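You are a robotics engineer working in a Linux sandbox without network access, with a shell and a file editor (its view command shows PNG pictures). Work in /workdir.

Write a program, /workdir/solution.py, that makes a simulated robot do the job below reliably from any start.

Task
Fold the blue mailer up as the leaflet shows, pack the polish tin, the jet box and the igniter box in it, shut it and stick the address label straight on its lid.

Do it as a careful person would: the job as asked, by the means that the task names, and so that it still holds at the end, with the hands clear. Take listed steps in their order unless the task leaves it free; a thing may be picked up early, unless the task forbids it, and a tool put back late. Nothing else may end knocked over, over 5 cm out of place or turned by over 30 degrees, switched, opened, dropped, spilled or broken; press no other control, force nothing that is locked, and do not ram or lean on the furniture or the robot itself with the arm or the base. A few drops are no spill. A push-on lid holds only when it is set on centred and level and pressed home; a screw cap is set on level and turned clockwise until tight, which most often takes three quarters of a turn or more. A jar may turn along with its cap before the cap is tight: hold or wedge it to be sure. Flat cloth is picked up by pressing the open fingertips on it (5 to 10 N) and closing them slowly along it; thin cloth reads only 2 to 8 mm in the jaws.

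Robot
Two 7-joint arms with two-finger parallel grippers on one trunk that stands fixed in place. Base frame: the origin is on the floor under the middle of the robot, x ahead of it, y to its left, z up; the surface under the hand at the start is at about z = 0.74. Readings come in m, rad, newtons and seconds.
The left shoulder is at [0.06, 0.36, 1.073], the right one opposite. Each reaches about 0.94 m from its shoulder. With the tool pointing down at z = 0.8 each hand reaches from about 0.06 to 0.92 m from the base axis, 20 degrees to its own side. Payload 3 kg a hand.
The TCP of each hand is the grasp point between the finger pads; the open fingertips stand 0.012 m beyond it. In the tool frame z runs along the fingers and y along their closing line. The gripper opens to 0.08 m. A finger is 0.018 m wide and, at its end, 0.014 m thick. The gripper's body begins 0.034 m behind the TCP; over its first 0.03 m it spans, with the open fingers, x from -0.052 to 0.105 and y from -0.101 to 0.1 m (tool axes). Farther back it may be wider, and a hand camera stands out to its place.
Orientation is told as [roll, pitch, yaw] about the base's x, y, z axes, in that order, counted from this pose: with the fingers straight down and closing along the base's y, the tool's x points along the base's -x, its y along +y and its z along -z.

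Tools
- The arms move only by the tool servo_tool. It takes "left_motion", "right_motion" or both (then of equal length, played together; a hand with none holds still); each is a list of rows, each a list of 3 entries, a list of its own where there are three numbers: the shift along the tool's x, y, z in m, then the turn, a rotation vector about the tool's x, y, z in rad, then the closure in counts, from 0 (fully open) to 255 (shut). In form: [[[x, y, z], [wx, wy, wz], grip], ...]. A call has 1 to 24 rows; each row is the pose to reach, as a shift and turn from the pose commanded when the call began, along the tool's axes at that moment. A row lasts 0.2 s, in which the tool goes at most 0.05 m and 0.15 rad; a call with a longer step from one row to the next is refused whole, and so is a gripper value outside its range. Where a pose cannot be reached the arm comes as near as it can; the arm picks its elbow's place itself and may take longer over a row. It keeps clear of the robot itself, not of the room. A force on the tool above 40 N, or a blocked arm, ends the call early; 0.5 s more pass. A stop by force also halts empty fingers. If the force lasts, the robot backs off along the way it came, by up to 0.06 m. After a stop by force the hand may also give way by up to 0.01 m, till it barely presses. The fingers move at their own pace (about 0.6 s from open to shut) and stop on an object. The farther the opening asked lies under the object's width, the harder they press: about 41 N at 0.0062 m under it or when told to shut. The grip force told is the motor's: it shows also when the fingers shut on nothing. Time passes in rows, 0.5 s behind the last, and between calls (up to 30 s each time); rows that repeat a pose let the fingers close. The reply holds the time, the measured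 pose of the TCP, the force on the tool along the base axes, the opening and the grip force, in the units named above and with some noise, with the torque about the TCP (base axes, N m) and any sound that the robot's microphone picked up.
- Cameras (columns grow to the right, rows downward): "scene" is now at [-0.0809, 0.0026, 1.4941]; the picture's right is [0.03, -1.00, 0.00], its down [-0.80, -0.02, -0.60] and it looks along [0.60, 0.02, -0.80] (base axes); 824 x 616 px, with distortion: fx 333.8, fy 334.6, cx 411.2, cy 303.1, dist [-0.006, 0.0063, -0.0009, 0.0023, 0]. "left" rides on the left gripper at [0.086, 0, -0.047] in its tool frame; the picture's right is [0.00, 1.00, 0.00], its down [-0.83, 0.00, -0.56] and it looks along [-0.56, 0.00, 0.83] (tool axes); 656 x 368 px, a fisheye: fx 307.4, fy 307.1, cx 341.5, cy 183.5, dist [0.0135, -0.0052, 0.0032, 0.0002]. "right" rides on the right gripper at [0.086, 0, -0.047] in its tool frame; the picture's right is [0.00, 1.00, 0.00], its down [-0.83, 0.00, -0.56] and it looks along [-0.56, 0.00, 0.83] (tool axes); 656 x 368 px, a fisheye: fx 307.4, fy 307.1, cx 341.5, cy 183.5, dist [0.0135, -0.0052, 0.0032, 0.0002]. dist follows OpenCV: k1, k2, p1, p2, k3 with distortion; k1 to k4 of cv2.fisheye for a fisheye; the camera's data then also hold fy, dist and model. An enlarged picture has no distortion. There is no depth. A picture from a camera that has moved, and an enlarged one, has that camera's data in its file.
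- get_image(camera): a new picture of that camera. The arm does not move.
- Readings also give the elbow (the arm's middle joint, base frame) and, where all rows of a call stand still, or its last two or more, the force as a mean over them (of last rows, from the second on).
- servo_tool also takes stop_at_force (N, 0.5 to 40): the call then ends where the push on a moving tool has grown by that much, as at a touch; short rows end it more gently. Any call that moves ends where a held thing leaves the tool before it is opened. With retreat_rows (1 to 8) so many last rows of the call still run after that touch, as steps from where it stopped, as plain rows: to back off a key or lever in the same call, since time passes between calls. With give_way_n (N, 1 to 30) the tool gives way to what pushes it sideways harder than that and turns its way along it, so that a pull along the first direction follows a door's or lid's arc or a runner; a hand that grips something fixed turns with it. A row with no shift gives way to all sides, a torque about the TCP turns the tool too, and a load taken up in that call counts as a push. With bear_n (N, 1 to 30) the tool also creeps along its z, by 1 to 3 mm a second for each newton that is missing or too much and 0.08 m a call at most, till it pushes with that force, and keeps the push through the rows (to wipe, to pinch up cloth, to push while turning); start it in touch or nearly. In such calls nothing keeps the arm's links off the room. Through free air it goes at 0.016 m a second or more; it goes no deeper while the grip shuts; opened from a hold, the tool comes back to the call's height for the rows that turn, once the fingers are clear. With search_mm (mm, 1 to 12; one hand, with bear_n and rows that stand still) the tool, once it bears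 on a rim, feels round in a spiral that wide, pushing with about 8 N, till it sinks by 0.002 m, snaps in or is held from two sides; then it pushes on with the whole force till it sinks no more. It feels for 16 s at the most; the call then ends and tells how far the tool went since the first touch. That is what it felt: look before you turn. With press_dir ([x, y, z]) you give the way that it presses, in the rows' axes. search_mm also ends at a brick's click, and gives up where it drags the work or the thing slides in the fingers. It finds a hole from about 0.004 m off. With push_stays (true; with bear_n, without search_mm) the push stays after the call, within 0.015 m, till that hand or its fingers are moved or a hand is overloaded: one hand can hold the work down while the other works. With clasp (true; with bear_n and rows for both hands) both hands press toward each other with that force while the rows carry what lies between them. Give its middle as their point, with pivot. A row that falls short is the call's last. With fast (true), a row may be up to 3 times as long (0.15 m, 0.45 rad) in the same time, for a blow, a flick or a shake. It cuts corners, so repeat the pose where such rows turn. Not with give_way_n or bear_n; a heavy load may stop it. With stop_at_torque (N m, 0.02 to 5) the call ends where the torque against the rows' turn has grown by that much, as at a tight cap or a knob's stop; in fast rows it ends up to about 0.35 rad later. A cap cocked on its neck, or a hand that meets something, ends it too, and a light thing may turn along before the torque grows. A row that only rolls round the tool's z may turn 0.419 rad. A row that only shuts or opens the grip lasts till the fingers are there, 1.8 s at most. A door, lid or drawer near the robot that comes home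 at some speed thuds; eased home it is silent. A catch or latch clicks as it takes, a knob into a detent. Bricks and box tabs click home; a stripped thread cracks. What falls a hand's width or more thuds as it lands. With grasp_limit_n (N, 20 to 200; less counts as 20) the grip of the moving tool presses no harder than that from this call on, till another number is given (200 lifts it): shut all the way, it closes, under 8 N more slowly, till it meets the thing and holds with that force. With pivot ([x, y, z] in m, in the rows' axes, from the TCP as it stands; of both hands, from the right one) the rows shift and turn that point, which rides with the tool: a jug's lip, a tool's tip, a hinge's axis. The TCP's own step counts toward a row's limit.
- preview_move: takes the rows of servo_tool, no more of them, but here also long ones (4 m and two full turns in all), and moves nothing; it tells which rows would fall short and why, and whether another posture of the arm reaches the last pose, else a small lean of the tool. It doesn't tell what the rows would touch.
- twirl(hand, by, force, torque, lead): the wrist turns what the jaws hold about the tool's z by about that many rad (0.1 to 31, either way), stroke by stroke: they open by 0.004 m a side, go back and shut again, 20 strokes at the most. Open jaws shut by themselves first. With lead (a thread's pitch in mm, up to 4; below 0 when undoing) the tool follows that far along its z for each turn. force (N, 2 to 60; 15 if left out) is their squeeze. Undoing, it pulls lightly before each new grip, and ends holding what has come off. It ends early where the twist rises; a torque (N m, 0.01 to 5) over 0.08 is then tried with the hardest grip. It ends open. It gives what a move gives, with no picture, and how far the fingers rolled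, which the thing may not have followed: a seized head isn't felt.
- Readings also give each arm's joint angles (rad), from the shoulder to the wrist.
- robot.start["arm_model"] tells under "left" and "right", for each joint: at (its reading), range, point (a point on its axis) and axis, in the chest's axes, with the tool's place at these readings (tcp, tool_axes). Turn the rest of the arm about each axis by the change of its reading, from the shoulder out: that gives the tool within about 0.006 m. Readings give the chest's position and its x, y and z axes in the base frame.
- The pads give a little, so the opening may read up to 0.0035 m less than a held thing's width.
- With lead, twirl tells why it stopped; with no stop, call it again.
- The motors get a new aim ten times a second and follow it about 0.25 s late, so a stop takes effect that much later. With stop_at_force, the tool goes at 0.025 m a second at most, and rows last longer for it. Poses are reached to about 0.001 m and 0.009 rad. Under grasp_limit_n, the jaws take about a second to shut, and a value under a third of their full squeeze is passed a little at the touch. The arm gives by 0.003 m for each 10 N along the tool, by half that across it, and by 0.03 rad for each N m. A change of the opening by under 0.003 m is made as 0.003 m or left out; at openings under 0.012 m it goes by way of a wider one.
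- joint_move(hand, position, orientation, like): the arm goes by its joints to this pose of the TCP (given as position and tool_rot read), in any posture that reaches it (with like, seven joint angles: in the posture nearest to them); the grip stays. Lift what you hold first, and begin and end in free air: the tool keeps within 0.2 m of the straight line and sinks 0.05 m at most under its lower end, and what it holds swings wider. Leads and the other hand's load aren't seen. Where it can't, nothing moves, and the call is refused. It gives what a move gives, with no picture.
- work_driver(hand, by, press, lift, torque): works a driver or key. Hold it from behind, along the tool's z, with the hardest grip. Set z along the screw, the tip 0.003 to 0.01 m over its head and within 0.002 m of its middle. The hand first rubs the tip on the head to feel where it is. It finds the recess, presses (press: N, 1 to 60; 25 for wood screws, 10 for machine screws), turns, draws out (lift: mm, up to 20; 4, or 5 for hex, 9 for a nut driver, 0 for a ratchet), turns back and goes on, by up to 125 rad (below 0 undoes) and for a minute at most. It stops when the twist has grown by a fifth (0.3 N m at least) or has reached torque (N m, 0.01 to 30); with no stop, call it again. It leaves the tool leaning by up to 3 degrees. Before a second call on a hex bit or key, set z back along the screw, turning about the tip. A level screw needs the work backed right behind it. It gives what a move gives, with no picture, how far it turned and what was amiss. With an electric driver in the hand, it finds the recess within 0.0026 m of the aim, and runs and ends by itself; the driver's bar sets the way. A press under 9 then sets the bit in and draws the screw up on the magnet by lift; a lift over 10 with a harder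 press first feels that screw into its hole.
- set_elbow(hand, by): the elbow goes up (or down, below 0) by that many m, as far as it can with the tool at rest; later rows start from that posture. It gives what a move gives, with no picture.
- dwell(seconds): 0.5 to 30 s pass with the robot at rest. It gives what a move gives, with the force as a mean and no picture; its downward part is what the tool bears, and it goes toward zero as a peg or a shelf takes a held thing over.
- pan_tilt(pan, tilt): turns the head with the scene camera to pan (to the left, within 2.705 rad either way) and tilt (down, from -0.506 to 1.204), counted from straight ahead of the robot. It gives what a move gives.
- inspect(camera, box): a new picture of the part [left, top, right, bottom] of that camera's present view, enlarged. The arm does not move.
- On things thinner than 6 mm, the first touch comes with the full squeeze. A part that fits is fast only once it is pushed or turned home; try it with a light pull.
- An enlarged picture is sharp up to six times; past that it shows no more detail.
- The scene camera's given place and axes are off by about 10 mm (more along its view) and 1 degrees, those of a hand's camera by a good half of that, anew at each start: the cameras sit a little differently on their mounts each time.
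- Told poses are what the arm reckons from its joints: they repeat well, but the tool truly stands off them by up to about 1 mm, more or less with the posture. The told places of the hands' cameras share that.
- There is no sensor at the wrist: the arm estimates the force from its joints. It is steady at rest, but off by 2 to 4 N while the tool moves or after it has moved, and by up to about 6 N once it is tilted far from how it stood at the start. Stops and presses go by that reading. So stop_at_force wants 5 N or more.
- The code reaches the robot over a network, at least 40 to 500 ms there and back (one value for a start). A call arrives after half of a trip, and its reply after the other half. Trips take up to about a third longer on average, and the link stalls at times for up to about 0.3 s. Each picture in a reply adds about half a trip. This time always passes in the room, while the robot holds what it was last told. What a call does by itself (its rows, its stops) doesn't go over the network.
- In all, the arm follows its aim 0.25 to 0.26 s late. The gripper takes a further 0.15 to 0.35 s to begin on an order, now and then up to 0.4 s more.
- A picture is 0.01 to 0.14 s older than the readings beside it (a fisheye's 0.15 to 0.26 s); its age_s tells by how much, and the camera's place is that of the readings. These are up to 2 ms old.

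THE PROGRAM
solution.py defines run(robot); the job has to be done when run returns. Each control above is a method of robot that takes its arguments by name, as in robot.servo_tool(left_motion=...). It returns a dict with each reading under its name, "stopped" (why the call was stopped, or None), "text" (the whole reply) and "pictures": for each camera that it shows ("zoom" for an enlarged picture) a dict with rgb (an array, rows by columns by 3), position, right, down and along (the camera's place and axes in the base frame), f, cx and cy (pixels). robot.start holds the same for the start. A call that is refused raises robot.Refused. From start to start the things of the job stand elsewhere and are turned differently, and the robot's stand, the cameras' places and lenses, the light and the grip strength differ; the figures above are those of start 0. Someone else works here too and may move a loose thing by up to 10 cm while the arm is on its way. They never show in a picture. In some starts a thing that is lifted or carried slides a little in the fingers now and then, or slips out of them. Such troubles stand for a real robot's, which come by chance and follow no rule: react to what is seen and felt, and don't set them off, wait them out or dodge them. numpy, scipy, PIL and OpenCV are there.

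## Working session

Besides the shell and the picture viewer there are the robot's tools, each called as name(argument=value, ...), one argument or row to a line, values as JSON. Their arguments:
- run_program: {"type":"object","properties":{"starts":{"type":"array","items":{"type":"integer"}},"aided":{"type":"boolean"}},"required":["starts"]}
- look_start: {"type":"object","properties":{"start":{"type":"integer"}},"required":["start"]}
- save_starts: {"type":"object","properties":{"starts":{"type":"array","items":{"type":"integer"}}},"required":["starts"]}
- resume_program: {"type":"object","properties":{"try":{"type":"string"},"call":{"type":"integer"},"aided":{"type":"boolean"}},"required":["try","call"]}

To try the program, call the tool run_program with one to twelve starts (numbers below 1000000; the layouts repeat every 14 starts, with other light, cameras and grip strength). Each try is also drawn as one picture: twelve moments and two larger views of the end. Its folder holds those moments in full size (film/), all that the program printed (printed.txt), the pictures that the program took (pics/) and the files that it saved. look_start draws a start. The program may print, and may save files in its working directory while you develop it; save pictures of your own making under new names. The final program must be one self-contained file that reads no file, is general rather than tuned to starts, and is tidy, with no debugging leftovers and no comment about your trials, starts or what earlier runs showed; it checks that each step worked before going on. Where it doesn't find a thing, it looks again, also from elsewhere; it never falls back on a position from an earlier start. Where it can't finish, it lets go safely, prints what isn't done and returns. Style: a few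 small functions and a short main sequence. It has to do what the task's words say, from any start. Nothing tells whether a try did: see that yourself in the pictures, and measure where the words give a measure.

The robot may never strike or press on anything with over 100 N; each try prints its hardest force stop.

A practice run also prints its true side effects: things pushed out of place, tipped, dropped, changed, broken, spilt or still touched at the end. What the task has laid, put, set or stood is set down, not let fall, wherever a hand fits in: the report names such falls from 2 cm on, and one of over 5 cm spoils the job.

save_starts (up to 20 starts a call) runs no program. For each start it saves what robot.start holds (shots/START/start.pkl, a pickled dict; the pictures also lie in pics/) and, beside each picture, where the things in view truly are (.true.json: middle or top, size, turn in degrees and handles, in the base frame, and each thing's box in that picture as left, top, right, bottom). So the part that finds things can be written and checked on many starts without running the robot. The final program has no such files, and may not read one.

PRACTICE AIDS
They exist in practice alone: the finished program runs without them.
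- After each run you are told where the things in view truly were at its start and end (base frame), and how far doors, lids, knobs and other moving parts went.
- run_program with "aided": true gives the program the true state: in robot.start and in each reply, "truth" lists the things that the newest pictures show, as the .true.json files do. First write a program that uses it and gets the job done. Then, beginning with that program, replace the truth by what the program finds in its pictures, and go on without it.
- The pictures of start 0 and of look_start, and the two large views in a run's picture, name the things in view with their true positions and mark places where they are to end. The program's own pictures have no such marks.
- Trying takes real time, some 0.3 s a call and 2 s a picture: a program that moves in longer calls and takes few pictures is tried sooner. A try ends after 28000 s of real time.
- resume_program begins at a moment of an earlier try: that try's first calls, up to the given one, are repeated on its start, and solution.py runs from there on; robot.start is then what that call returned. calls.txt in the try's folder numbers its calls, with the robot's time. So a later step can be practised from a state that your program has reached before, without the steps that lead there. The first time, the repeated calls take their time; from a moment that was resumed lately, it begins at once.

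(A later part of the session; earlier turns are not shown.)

```bash
cd /workdir && cat dev/pack.py dev/shut.py dev/label.py dev/m.py dev/dry.py dev/v.py dev/t.py dev/e9.py mk mont pr
```

```text
ITEMS = {'polish tin': (54, 54, 41, 12), 'jet box': (56, 40, -48, -12), 'igniter box': (85, 32, -7, 0)}
WORLD = Frame((0, 0, 0), 0)
def items_seen(g):
    T = {t['name']: t for t in g.robot.get_image(camera='left')['truth']}
    return {n: (np.array(T[n]['centre']) * 1000, T[n]['yaw']) for n in ITEMS if n in T}
def outline(name, centre, yaw):
    a, b = np.array(ITEMS[name][:2]) / 2; t = np.arange(0, 360, 10); ring = np.column_stack([cosd(t), sind(t)])
    if a != b: ring /= np.abs(ring).max(1)[:, None]
    return centre[:2] + (ring * [a, b]) @ turn('z', yaw)[:2, :2].T
def grip_yaw(name, seen):
    centre, yaw = seen[name]; length, width = ITEMS[name][:2]
    others = np.vstack([outline(n, *s) for n, s in seen.items() if n != name] + [[[0, 0]]])
    def cost(a):
        q = np.abs((others - centre[:2]) @ turn('z', a)[:2, :2]) - [9, width / 2 + 22]
        return max(8 - q.max(1).min(), 0) * 20 + abs(a + 30)
    return min(np.arange(-120, 60, 10) if length == width else [(yaw + 135) % 180 - 135], key=cost)
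def pack(g, M, name):
    h, (length, width, v, roll) = LEFT, ITEMS[name]
    g.move(h, M.pose((-40, 260, 200), aim(0)), gap=min(width + 18, 80))
    seen = items_seen(g); c = seen[name][0]; d = c[:2] - [60, 360]; R = Rot.from_rotvec(np.array([-d[1], d[0], 0]) / np.hypot(*d) * np.clip((345 - np.hypot(*d)) / 4, 0, 14), degrees=True).as_matrix() @ aim(grip_yaw(name, seen)); print(name, c, seen[name][1], grip_yaw(name, seen))
    expect(**{n: None for n in ITEMS})
    g.move(h, WORLD.pose(c + [0, 0, 110], R), WORLD.pose(c + [0, 0, 20], R)); g.move(h, WORLD.pose(c + [0, 0, -1.5], R), step=10)
    g.jaws(h, 0); show(g, M, 'gripped', h)
    low = 16 if roll else 21.5; Q = aim(0, 0, roll)
    g.move(h, WORLD.pose((*c[:2], 775), R), WORLD.pose((*c[:2], 825), R), M.pose((-5, 200, 88), aim(0)), M.pose((0, v, 88), aim(0)), M.pose((0, v, 76), Q), M.pose((0, v, low + 10), Q), step=30)
    g.move(h, M.pose((0, v, low), Q), step=3); show(g, M, 'low', h)
    g.jaws(h, width + 7); show(g, M, 'open', h)
    g.move(h, M.pose((0, v, 50), Q), M.pose((0, v, 90), aim(0)), M.pose((-20, v + 60, 170), aim(0)), step=25)
    for n, (c, yaw) in items_seen(g).items(): print('  ', n, M.into(c).round(), yaw - M.yaw)
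def behind(push, R): return push * (1.5 + np.abs(push @ R[:, :2]) @ (9, 7))
def wing_grip(M, h, gap, out=0): return (*M.pose((63 - gap / 2, h * (63 + out), 146), aim(-90 * h, -72)), gap)
def fold_wing(g, M, h):
    R, side = aim(-90 * h, -72), NAME[h][0].upper(); expect(**{side + 'LW': None})
    def at(a, d=(0, 0, 0)):
        p = np.array([61.5, h * 87, 146]) + np.interp(a, [0, 90, 140], [42, 40, 36]) * np.array([-sind(a), h * cosd(a), 0])
        return (*M.pose(p - behind(np.array([-cosd(a), -h * sind(a), 0]), R) + d, R, (0, -h * 32, 12)), 50)
    g.move(h, M.pose((70, h * 250, 210), aim(-90 * h, -30)), at(-12, (0, h * 50, 15)), at(-12), gap=50)
    g.move(h, *[at(a) for a in range(-6, 91, 8)], step=10); show(g, M, 'wing'); look(g, M, '  ', [(50, h * 60, 130)])
    g.move(h, *[at(a) for a in range(98, 141, 8)], step=10); show(g, M, 'wing'); look(g, M, '  ', [(50, h * 60, 130)])
    g.move(h, *[(*M.pose((np.interp(gap, [20, 50], [53, 60]) if gap > 20 else 63 - gap / 2, h * 63, 146), R), gap) for gap in (44, 38, 32, 26, 20, 14, 14, 8, 8, 8)], step=6); show(g, M, 'wing'); look(g, M, '  ', [(50, h * 60, 130)])
    g.move(h, *[wing_grip(M, h, 3)[:2] + (0,)] * 4); show(g, M, 'wing'); look(g, M, '  ', [(50, h * 60, 130)])
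def free_wing(g, M, h, N=None):
    lift = (lambda pose: pose) if N is None else (lambda pose: (*M.carry(N, pose), pose[2]))
    at = lambda gap, out=0: lift((*M.pose((66 - gap / 2 if gap < 14 else 69 - gap / 2, h * (63 + out), 146), aim(-90 * h, -72)), gap))
    g.move(h, *[at(gap) for gap in (12, 12, 20, 28, 36, 44, 50, 50)], at(50, 45), step=8); g.shift(h, M.axes @ [0, h * 45, 70]); g.move(h, M.pose((40, h * 260, 230), aim(-80 * h, -30))); expect(**{NAME[h][0].upper() + 'LW': 90})
def lid_frame(M, a):
    N = Frame(M.origin, M.yaw); N.axes = M.axes @ turn('y', -a); N.origin = M.out((61.5, 0, 64.5)) - N.axes @ [61.5, 0, 64.5]; return N
def tip_lid(g, M, h, top=30):
    held = g.goal[h]; expect(lid=None)
    g.move(h, *[M.carry(lid_frame(M, a), held) for a in range(5, top + 1, 5)], step=10); expect(lid=top); show(g, M, 'tipped')
def apex(a): return np.array([61.5 - 119.6 * sind(a), 0, 64.5 + 119.6 * cosd(a)])
def straddle_lid(M, h, a, flap):
    near, far, card = np.tan(np.radians(180 - a - flap)), np.tan(np.radians(a)), 1.5 / cosd(a) + 1.5
    gap = min(40 * (near + far) + card, 78); depth = (gap - card) / (near + far)
    return (*M.pose(apex(a) + [gap / 2 - 1.5 - depth * near, h * 10, -depth], aim(-90 * h, -5)), gap)
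def fold_tuck(g, M, h, lid=30):
    R = aim(-90 * h, -5); expect(TF=None)
    def at(a, d=(0, 0, 0)):
        p = apex(lid) + [0, h * 10, 0] + 45 * np.array([-sind(a), 0, cosd(a)])
        return (*M.pose(p - behind(np.array([-cosd(a), 0, -sind(a)]), R) + d, R, (0, -h * 37, 12)), 60)
    g.move(h, at(lid - 10, (10, 0, 50)), at(lid - 10), gap=60)
    g.move(h, *[at(a) for a in range(lid, lid + 101, 10)], straddle_lid(M, h, lid, 110), step=10); show(g, M, 'tuck')
def shut_lid(g, M, h):
    expect(lid=None)
    for part in ((35, 40, 45, 50, 54, 58), (61, 64, 67), (70, 73, 76), (80, 84, 87)):
        g.move(h, *[straddle_lid(M, h, a, np.interp(a, [64, 72, 87], [110, 101, 88])) for a in part], step=4); show(g, M, 'shut', h); look(g, M, '  ', [(-30, 0, 70)])
def press_home(g, M, h):
    expect(lid=90, TF=90)
    g.shift(h, [0, 0, -9], step=1.5); show(g, M, 'home', h); g.shift(h, [0, 0, 50], step=10)
def pinch_axes(slope=50): return turn('y', slope - 90) @ aim(-90, 62)
def label_seen(g):
    t = [t for t in g.robot.get_image(camera='scene')['truth'] if t['name'] == 'address label'][0]
    return Frame(np.array(t['centre']) * 1000, t['yaw'] + 90)
def spy(g, L, tag, at=(0, 0, 0)):
    r = peek(g, L, tag, at, 110)
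    print('   ', [(t['centre'], t['size'], t['yaw'] + 90, t['tilt'], t['foot_top_z']) for t in r['truth'] if 'label' in t['name']]); g.robot.get_image(camera='right')
def take_label(g, L):
    h, R = RIGHT, pinch_axes(); expect(**{'address label': None})
    at = lambda u, z, gap, v=-16: (*L.pose((u, v, z), R, (0, -gap / 2, 2)), gap)
    g.move(h, WORLD.pose((520, -330, 950), aim(0, 0, 50)), at(-90, 70, 30), at(-70, 15, 30), gap=30); g.move(h, at(-52, -4, 30), step=8)
    g.move(h, at(-45, 0, 30), at(-43, 10, 30), at(-38, 22, 30), step=4); spy(g, L, 'raised')
    g.move(h, *[at(-38, 22, gap) for gap in (24, 18, 12, 6, 0, 0, 0, 0)]); show(g, L, 'pinched', h); spy(g, L, 'pinched')
    g.move(h, at(-28, 45, 0), at(-22, 70, 0), at(-22, 110, 0), step=8); show(g, L, 'off', h); spy(g, L, 'off', (0, 0, 60))
def lay_label(g, M):
    h, R = RIGHT, pinch_axes(); L = Frame(M.out((0, -20, 66)), M.yaw)
    at = lambda u, z, gap=0, v=-16: (*L.pose((u, v, z), R, (0, -gap / 2, 2)), gap)
    g.move(h, at(-4, 110)); g.move(h, at(-4, 80), step=10); spy(g, L, 'over', (0, 0, 30))
    g.move(h, at(-4, 74), at(-14, 63), step=3); spy(g, L, 'touch', (0, 0, 30))
    g.move(h, at(-24, 50), at(-32, 35), step=3); show(g, L, 'laid', h); spy(g, L, 'laid', (0, 0, 30))
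    Q = aim(-90, -25); tip = lowest(Q)
    g.move(LEFT, L.pose((34, 90, 90), Q, tip), L.pose((34, 12, 30), Q, tip), gap=0); g.move(LEFT, L.pose((34, 12, 4), Q, tip), step=8); g.move(LEFT, L.pose((34, 12, -2), Q, tip), step=1.5); show(g, L, 'pressed'); spy(g, L, 'pressed', (0, 0, 30))
    g.move(h, at(-36, 26), step=3); g.move(h, *[at(-36, 26, gap) for gap in (6, 12, 18, 24, 24, 24)]); show(g, L, 'open'); spy(g, L, 'open', (0, 0, 30))
    g.move(h, at(-46, 24, 24), step=3); show(g, L, 'back'); spy(g, L, 'back', (0, 0, 30))
    g.move(h, at(-62, 24, 24), step=3); show(g, L, 'back'); spy(g, L, 'back', (0, 0, 30))
def smooth_label(g, M):
    h, R = LEFT, aim(0); L = Frame(M.out((0, -20, 66)), M.yaw)
    g.shift(RIGHT, M.axes @ [-25, -60, 70]); g.shift(RIGHT, M.axes @ [30, -130, 40]); g.let_off(h, [0, 0, 30])
    g.move(h, L.pose((40, 0, 25), R), gap=30)
    for u in range(40, -41, -16):
        g.move(h, L.pose((u, 0, 6), R), L.pose((u, 0, 1), R)); g.move(h, L.pose((u, 0, -5), R), step=2); show(g, M, 'dab', h); g.move(h, L.pose((u, 0, 6), R))
    g.move(h, L.pose((0, 200, 120), R)); spy(g, L, 'done')
FROM, TO = 0, 99
def run(robot):
    g = Rig(robot); M = truth_frame(robot.start.get('truth') or robot.get_image(camera='scene')['truth']); A = LEFT if M.origin[1] < -30 else RIGHT
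    T = {t['name']: t.get('centre') for t in g.robot.get_image(camera='scene')['truth']}; place = Frame((500, max(T['address label'][1] * 1000 + 310, min(0, *[T[n][1] * 1000 - 250 for n in ITEMS if n in T])), 740), 4)
    stages = [lambda: (home(g, RIGHT), home(g, LEFT)), lambda: raise_front(g, M, A), lambda: crease_back(g, M, A), lambda: overfold_back(g, M), 
        lambda: back_ear(g, M, RIGHT), lambda: (leave(g, LEFT), hold_flap(g, M, RIGHT, -14, -170, 70, -8), back_ear(g, M, LEFT)), 
        lambda: overfold_front(g, M, LEFT), lambda: front_ear(g, M, LEFT), lambda: (leave(g, RIGHT), hold_flap(g, M, LEFT, 5, 197, 80), front_ear(g, M, RIGHT)),
        lambda: (take_flap(g, M, RIGHT, 42), leave(g, LEFT)), lambda: side_wall(g, M, LEFT), lambda: drop_flap(g, M, RIGHT),
        lambda: (grip_flap(g, M, LEFT), carry_box(g, M, LEFT, Frame(M.out((0, 80, 0)), M.yaw))), lambda: side_wall(g, M, RIGHT), lambda: (g.move(RIGHT, (np.array([450., -330, 1000]), aim(20))), carry_box(g, M, LEFT, place)), lambda: drop_flap(g, M, LEFT),
        *[lambda n=n: pack(g, M, n) for n in ITEMS],
        lambda: (g.move(LEFT, M.pose((30, 260, 230), aim(-45))), grip_flap(g, M, RIGHT)), lambda: fold_wing(g, M, LEFT), lambda: (free_wing(g, M, LEFT), drop_flap(g, M, RIGHT)),
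        lambda: (g.move(LEFT, M.pose((30, 230, 260), aim(-80, -30))), grip_flap(g, M, LEFT)), lambda: fold_wing(g, M, RIGHT), lambda: (drop_flap(g, M, LEFT), tip_lid(g, M, RIGHT)), lambda: fold_tuck(g, M, LEFT), 
        lambda: free_wing(g, M, RIGHT, lid_frame(M, 30)), lambda: shut_lid(g, M, LEFT), lambda: press_home(g, M, LEFT),
        lambda: (g.move(LEFT, M.pose((0, 250, 220), aim(-45))), take_label(g, label_seen(g))), lambda: lay_label(g, M), lambda: smooth_label(g, M)]
    for i, stage in enumerate(stages[:99 if 'DRY' in globals() else TO + 1]):
        if i >= FROM or 'DRY' in globals(): 
            print('== stage', i, 'at t', g.last['t'])
            try: stage()
            except Halt: look(g, M, 'halted'); return
            M = look(g, M, 'after')
"""Kinematic dry run of solution.py on saved starts: python3 dev/dry.py [layouts] ; reports tight spots by source line."""
import sys, io, contextlib, inspect as insp
sys.path.insert(0, '/workdir/dev')
exec(open('/workdir/dev/chk.py').read())
from multiprocessing import Pool
KIDS = {'FW': ['LFE', 'RFE'], 'BW': ['LBE', 'RBE', 'lid'], 'lid': ['TF', 'LLW', 'RLW'], 'LOW': ['LWT'], 'LWT': ['LIW'], 'ROW': ['RWT'], 'RWT': ['RIW']}
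def hidden(A):
    out = [n for n, a in A.items() if a is None]
    for n in out: out += KIDS.get(n, [])
    return out
class Fake:
    Refused = RuntimeError
    def __init__(s, k, env):
        s.k, s.env = k, env; st, T = load(k); s.T = list(T.values()); s.start = dict(st, truth=s.T); s.M, s.arms, _ = layout(k)
        s.q = {h: s.arms[h].q0.copy() for h in NAME}; s.cmd = {h: Rig(s).goal[h] for h in NAME}; s.gap = {h: 80 for h in NAME}; s.bad = {}; s.done = dict(s.cmd); s.rows = 0; s.calls = 0; s.trace = []; s.props = {}
        for n in ('polish tin', 'jet box', 'igniter box', 'address label'):
            t = T[n]; c = s.M.into(np.array(t['centre']) * 1000); X = turn('z', t['yaw'] - s.M.yaw); a, b = np.array(t['size'][:2]) * 500
            s.props[n] = (geo.ring(27, (-8.5, 8.5)) if 'tin' in n else geo.box((-a, a), (-b, b), (-.3, .3) if 'label' in n else (-8.5, 8.5))) @ X.T + c
        s.props['feeder'] = geo.box((-60, 60), (-24, 94), (-75, 0)) @ X.T + c
        t = T.get('mailer leaflet') or dict(centre=list(s.M.origin / 1000 + [.48, 0, 0]), yaw=-90); c = s.M.into(np.array([*t['centre'][:2], .74]) * 1000); X = turn('z', t['yaw'] - s.M.yaw)
        s.props['leaflet'] = np.vstack([geo.box((-210, 210), (-96, 96), (0,)), geo.box((-210, 210), (38,), (265,))]) @ X.T + c
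        t = T.get('spares board') or dict(centre=np.array(T['igniter box']['centre']) + [.008, 0, 0], yaw=T['igniter box']['yaw']); c = s.M.into(np.array([*t['centre'][:2], .74]) * 1000)
        s.props['board'] = geo.box((-65, 65), (-125, 125), (0, 9)) @ turn('z', t['yaw'] - s.M.yaw).T + c
    def reply(s):
        r = dict(s.start, text='head pan')
        for h, n in NAME.items():
            p, R = s.cmd[h]; r[n + '_position'] = list(p / 1000); r[n + '_tool_rot'] = list(Rot.from_matrix(R @ DOWN).as_euler('xyz')); r[n + '_opening'] = s.gap[h] / 1000; r[n + '_joint angles'] = list(s.q[h])
        r['pictures'] = dict(s.start['pictures'], zoom=s.start['pictures']['scene']); return r
    def flag(s, kind, value, note=''):
        if (s.where, kind) not in s.bad or value < s.bad[s.where, kind][0]: s.bad[s.where, kind] = (value, note)
    def servo_tool(s, left_motion=None, right_motion=None, **o):
        F = [f for f in insp.stack(0) if f.filename == 'sol' and not isinstance(f.frame.f_locals.get('s', f.frame.f_locals.get('self')), s.env['Rig'])]
        s.where = '>'.join(f'{f.function}:{f.lineno}' for f in F[::-1][1:][-3:]) or f'run:{F[0].lineno}'
        N = s.env['_expect'].pop('frame', None)
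        if N:
            s.props = {n: N.into(s.M.out(v)) for n, v in s.props.items()}; s.M = N
            s.T[:] = [dict(t, centre=list(N.origin / 1000), yaw=N.yaw - 90) if t['name'] == 'blue mailer' else t for t in s.T]
        rows = {h: m for h, m in ((LEFT, left_motion), (RIGHT, right_motion)) if m}; base = dict(s.cmd); n = len(next(iter(rows.values()))); s.calls += 1; s.rows += n
        for i in range(n):
            moved = False
            for h, m in rows.items():
                p0, R0 = base[h]; s.cmd[h] = p, R = p0 + R0 @ m[i][0] * 1000, R0 @ Rot.from_rotvec(m[i][1]).as_matrix(); s.gap[h] = 80 * (1 - m[i][2] / 255)
                if np.linalg.norm(p - s.done[h][0]) + 300 * np.linalg.norm(R - s.done[h][1]) > (14 if i < n - 1 else 1):
                    s.q[h], e, mg = s.arms[h].ik(p / 1000, R, s.q[h], 12); s.done[h] = p, R; moved = True
                    if e > 1e-3: s.flag(NAME[h][0] + ' UNREACH', -round(e * 1000), f'j{mg.argmin() + 1}')
                    elif mg.min() < .25: s.flag(NAME[h][0] + ' joint', round(mg.min(), 2), f'j{mg.argmin() + 1}')
            if not moved: continue
            C = {h: caps(s.arms[h], s.q[h]) for h in NAME}
            d = min((round(seg(*a[:2], *b[:2]) - a[2] - b[2]), n1 + '/' + n2) for n1, a in C[LEFT].items() for n2, b in C[RIGHT].items())
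            if d[0] < 22: s.flag('arms', d[0], d[1] + (' %s %s' % (s.q[LEFT].round(1), s.q[RIGHT].round(1)) + str([s.M.into(s.cmd[h][0]).round() for h in NAME]) + str([s.M.into(np.array(C[h]['w'][:2])).round().tolist() for h in NAME]) if VERB else ''))
            H = {h: geo.place(geo.hand_parts(s.gap[h]), s.M.into(s.cmd[h][0]), s.M.axes.T @ s.cmd[h][1]) for h in NAME}
            if d[0] < 70:
                for dd, a, b in geo.clear(H[LEFT], H[RIGHT], 8):
                    if b != 'table': s.flag('hands', round(dd), a + '/' + b)
            A = s.env['_expect']; S = {n: v for n, v in geo.solids({k: v or 0 for k, v in A.items()}).items() if n not in hidden(A)}
            S.update({n: v for n, v in s.props.items() if n not in hidden(A)})
            for h in rows:
                if s.cmd[h][0][2] < 1150:
                    for dd, a, b in geo.clear({n: v for n, v in H[h].items() if n[:3] != 'pad'}, S, 3): s.flag(f'{NAME[h][0]} {a}/{b}', round(dd))
            if s.k == SHOW[0]: s.trace.append((s.where, {h: geo.place(geo.hand_parts(s.gap[h]), s.M.into(s.cmd[h][0]), s.M.axes.T @ s.cmd[h][1]) for h in NAME}, {k: v or 0 for k, v in s.env['_expect'].items()}))
        return s.reply()
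    def __getattr__(s, name): return lambda **o: s.reply()
SHOW = [0]; import os; VERB = os.environ.get('V')
def one(k):
    env = {'DRY': True}; exec(compile(open('/workdir/solution.py').read(), 'sol', 'exec'), env); f = Fake(k, env)
    with contextlib.redirect_stdout(io.StringIO()): env['run'](f)
    return f.bad, f.calls, f.rows
if __name__ == '__main__':
    ks = [int(a) for a in sys.argv[1:]] or [0, 1, 4, 8, 10, 11, 13]
    with Pool(2) as P: res = P.map(one, ks)
    agg = {}
    for k, (bad, c, r) in zip(ks, res):
        for key, (v, note) in bad.items(): agg.setdefault(key, []).append((v, k, note))
    for (where, kind), L in agg.items():
        L.sort(); print(where, kind, L[0][0], L[0][2], 'in', ','.join(str(k) for _, k, _ in L))
    print('calls, rows', res[0][1:])
import pickle, glob, time, json, sys
for f in sorted(glob.glob('/workdir/src/[123]*.py')): exec(compile(open(f).read(), f, 'exec'))
def logs(pat='084_start*'):
    out = {d.split('start')[-1]: pickle.load(open(d + '/log.pkl', 'rb')) for d in sorted(glob.glob('/workdir/runs/' + pat))}
    for L in out.values():
        W = {c: table_colour(vw(L[t])) for c, t in (('scene', 'scene'), ('left', 'left0'), ('right', 'right0'))}
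        for r in L.values(): r['white'] = W
    return out
def vw(r):
    (k, p), = r['pictures'].items(); k = k if k != 'zoom' else 'scene'; return View(p, k, r['white'][k] if 'white' in r else 1)
def truth(*rs): return {t['name']: t for r in rs for t in r['truth'] if 'centre' in t}
def overlay(shape, view, state, reach=3, scale=1):
    im = cv2.resize((255 * (view.picture['rgb'] / 255) ** .75).astype(np.uint8), None, fx=scale, fy=scale, interpolation=cv2.INTER_CUBIC)
    index, across, border, off = match(shape, view, state, reach); px = view.project(state, shape.edges(state, view.eye(state).origin)[0][index])
    for p, o in zip(px, off): cv2.circle(im, tuple(np.round(((p + .5) * scale - .5) * 8).astype(int)), 8, (0, 255, 0) if np.isfinite(o) else (255, 0, 0), -1, cv2.LINE_AA, 3)
    return im
def sheet(ims, cols, w=None, labels=None):
    w = w or ims[0].shape[1]; ims = [cv2.resize(i, (w, i.shape[0] * w // i.shape[1]), interpolation=cv2.INTER_AREA) for i in ims]; h = max(i.shape[0] for i in ims)
    W = np.zeros((-(-len(ims) // cols) * h, cols * w, 3), np.uint8)
    for k, i in enumerate(ims):
        if labels: cv2.putText(i, str(labels[k]), (3, 14), 0, .45, (255, 255, 0), 1, cv2.LINE_AA)
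        W[k // cols * h:k // cols * h + len(i), k % cols * w:k % cols * w + w] = i
    cv2.imwrite('/workdir/a.png', W[..., ::-1])
CAMS = {(c, i): (10 if i < 3 else 1) for c in ('scene', 'left', 'right') for i in range(6)}
def calib(L, tags=('left0', 'left2', 'right0', 'right2', 'blank')):
    s, score = search(MAILER, vw(L['scene']), dict(x=500, y=0, z=740, yaw=0), 300, range(-24, 25, 3))
    views = [vw(L[t]) for t in tags]
    return fit(MAILER, views, s, {**CAMS, 'x': 50, 'y': 50, 'z': 3, 'yaw': 5}, (40, 30, 20, 12, 8, 5, 3, 3, 2)), views, s, score
exec(open('/workdir/dev/v.py').read())
np.set_printoptions(precision=1, suppress=True, linewidth=200)
S=pickle.load(open('/tmp/S.pkl','rb')); ims=[]
SP=dict(x=10,y=10,z=8,yaw=10,pitch=6,roll=6)
for k, L in logs().items():
    T=truth(*L.values()); cal={n:v for n,v in S[k].items() if isinstance(n,tuple)}
    for n,sh,yaws in (('polish tin',TIN,[0]),('jet box',JETS,range(0,180,10)),('igniter box',IGNITER,range(0,180,10)),('address label',LABEL,range(-60,61,8))):
        t0=time.time(); lab=sh is LABEL; c=np.array(T[n]['centre'])*1000; w=vw(L['wide'])
        s,score=search(sh,w,dict(cal,x=540,y=-380 if lab else 330,z=815 if lab else 763,yaw=0),270,yaws); t1=time.time()-t0
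        v=vw(L['label wrist' if lab else n]); s2,score2=search(sh,v,s,40,yaws); out=[]
        for V in ([v],[vw(L['label']) if lab else w],[v,vw(L['label']) if lab else w]):
            r=fit(sh,V,s2,SP,(10,6,4,3,3)); out.append(np.r_[frame(r).out((0,0,0 if lab else -8.5))-c,(r['yaw']-T[n]['yaw']-90*lab+90)%180-90 if sh is not TIN else 0])
        print(k,n[:3],'%.2f %.2f t%.1f'%(score,score2,t1),(np.array([s['x'],s['y']])-c[:2]),*out,'tilt %.0f/%d'%(np.hypot(r['pitch'],r['roll']),T[n]['tilt']),[int(100*np.divide(*support(sh,x,r))) for x in V])
        p=v.project(r,c).astype(int); ims.append(np.pad(overlay(sh,v,r),((90,90),(90,90),(0,0)))[p[1]:p[1]+180,p[0]:p[0]+180])
sheet(ims,8,230)
for k in range(14):
    st=pickle.load(open(f'/workdir/shots/{k}/start.pkl','rb')); T={t['name']:t for t in json.load(open(glob.glob(f'/workdir/shots/{k}/**/*scene*.true.json',recursive=True)[0]))['things']}
    v=View(st['pictures']['scene'],'scene'); v=View(v.picture,'scene',table_colour(v)); o=[]
    for n,sh,yaws,y,z in (('blue mailer',MAILER,range(-24,25,3),0,740),('polish tin',TIN,[0],330,763),('jet box',JETS,range(0,180,10),330,763),('igniter box',IGNITER,range(0,180,10),330,763),('address label',LABEL,range(-60,61,8),-380,815)):
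        s,score=search(sh,v,dict(x=540,y=y,z=z,yaw=0),270,yaws); o.append('%.2f %s'%(score,(np.array([s['x'],s['y']])-np.array(T[n]['centre'][:2])*1000).round()))
    print(k,*o)
import pickle
def run(robot):
    g = Rig(robot); M = truth_frame(robot.start['truth']); log = {}; T = {t['name']: np.array(t['centre']) * 1000 for t in robot.start['truth'] if 'centre' in t}
    def keep(tag, r): log[tag] = {k: v for k, v in r.items() if k != 'text'}
    park = lambda h: g.move(h, (np.array([450., h * 390, 1060]), aim(-h * 20)))
    def zoom(tag, P, half):
        pic = robot.start['pictures']['scene']; c = project(pic, P); w = half * pic['f'] / np.linalg.norm(P - np.array(pic['position']) * 1000)
        keep(tag, robot.inspect(camera='scene', box=[int(c[0] - w), int(c[1] - .75 * w), int(c[0] + w), int(c[1] + .75 * w)]))
    def wrist(tag, h, pose):
        g.move(h, pose, pose); keep(tag, robot.get_image(camera=NAME[h]))
    keep('start', robot.start); park(RIGHT); park(LEFT)
    keep('scene', robot.get_image(camera='scene')); zoom('blank', M.out((60, 0, 0)), 300); zoom('wide', M.out((80, 0, 0)), 620); zoom('label', T['address label'], 110)
    CAM = (86, 0, -47)
    for h in NAME:
        for i, yaw in enumerate((15, 75, 135)):
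            R = aim(-h * yaw, 15); axis = R @ [-.56, 0, .83]
            wrist(f'{NAME[h]}{i}', h, M.pose(np.array([70, h * 40, 0]) + axis / axis[2] * 340, R, CAM))
        if h == LEFT:
            for n in ('polish tin', 'jet box', 'igniter box'):
                d = T[n][:2] - [60, 360]; Q = Rot.from_rotvec(np.array([-d[1], d[0], 0]) / np.hypot(*d) * np.clip((345 - np.hypot(*d)) / 4, 0, 14), degrees=True).as_matrix() @ aim(-30)
                wrist(n, h, (T[n] - Q[:, 2] * 110, Q))
                if n == 'jet box': wrist(n + ' low', h, (T[n] - Q[:, 2] * 45, Q)); keep('wz', robot.inspect(camera='left', box=[200, 100, 500, 320])); g.shift(h, [0, 0, 60])
        else:
            wrist('label wrist', h, (T['address label'] + [0, 0, 130], aim(20, 10)))
        park(h)
    pickle.dump(log, open('log.pkl', 'wb'))
#!/bin/bash
cat dev/core.py dev/dbg.py "$@" > solution.py; python3 -m py_compile solution.py
#!/usr/bin/env python3
"""mont RUNDIR|last [pattern] [cols] [width] [first] [count] -> a.png"""
import sys,glob,os
from PIL import Image,ImageDraw
a=sys.argv[1:]+[None]*6
d=sorted(glob.glob('runs/*'))[-1] if a[0] in(None,'last') else (glob.glob(f'runs/{a[0]}*') or [a[0]])[0]
fs=sorted(glob.glob(f"{d}/{a[1] or 'pics/*zoom.png'}"))
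cols=int(a[2] or 3); w=int(a[3] or 600)
if a[4] and ',' in a[4]: fs=[fs[int(i)] for i in a[4].split(',') if i]
else: fs=fs[int(a[4] or 0):][:int(a[5] or 99)]
ims=[Image.open(f).convert('RGB') for f in fs]; ims=[i.resize((w,int(i.height*w/i.width)),Image.LANCZOS) for i in ims]
h=max(i.height for i in ims); W=Image.new('RGB',(cols*w,-(-len(ims)//cols)*h))
for k,(i,f) in enumerate(zip(ims,fs)):
    i=i.point(lambda v:int(255*(v/255)**.75)); ImageDraw.Draw(i).text((3,3),os.path.basename(f),fill='yellow'); W.paste(i,(k%cols*w,k//cols*h))
W.save('a.png'); print(d,len(fs),W.size)
#!/bin/bash
d=$(ls -d runs/* | tail -1); [ -n "$1" ] && d=$(ls -d runs/$1*); cat $d/printed.txt | cut -c1-260
```

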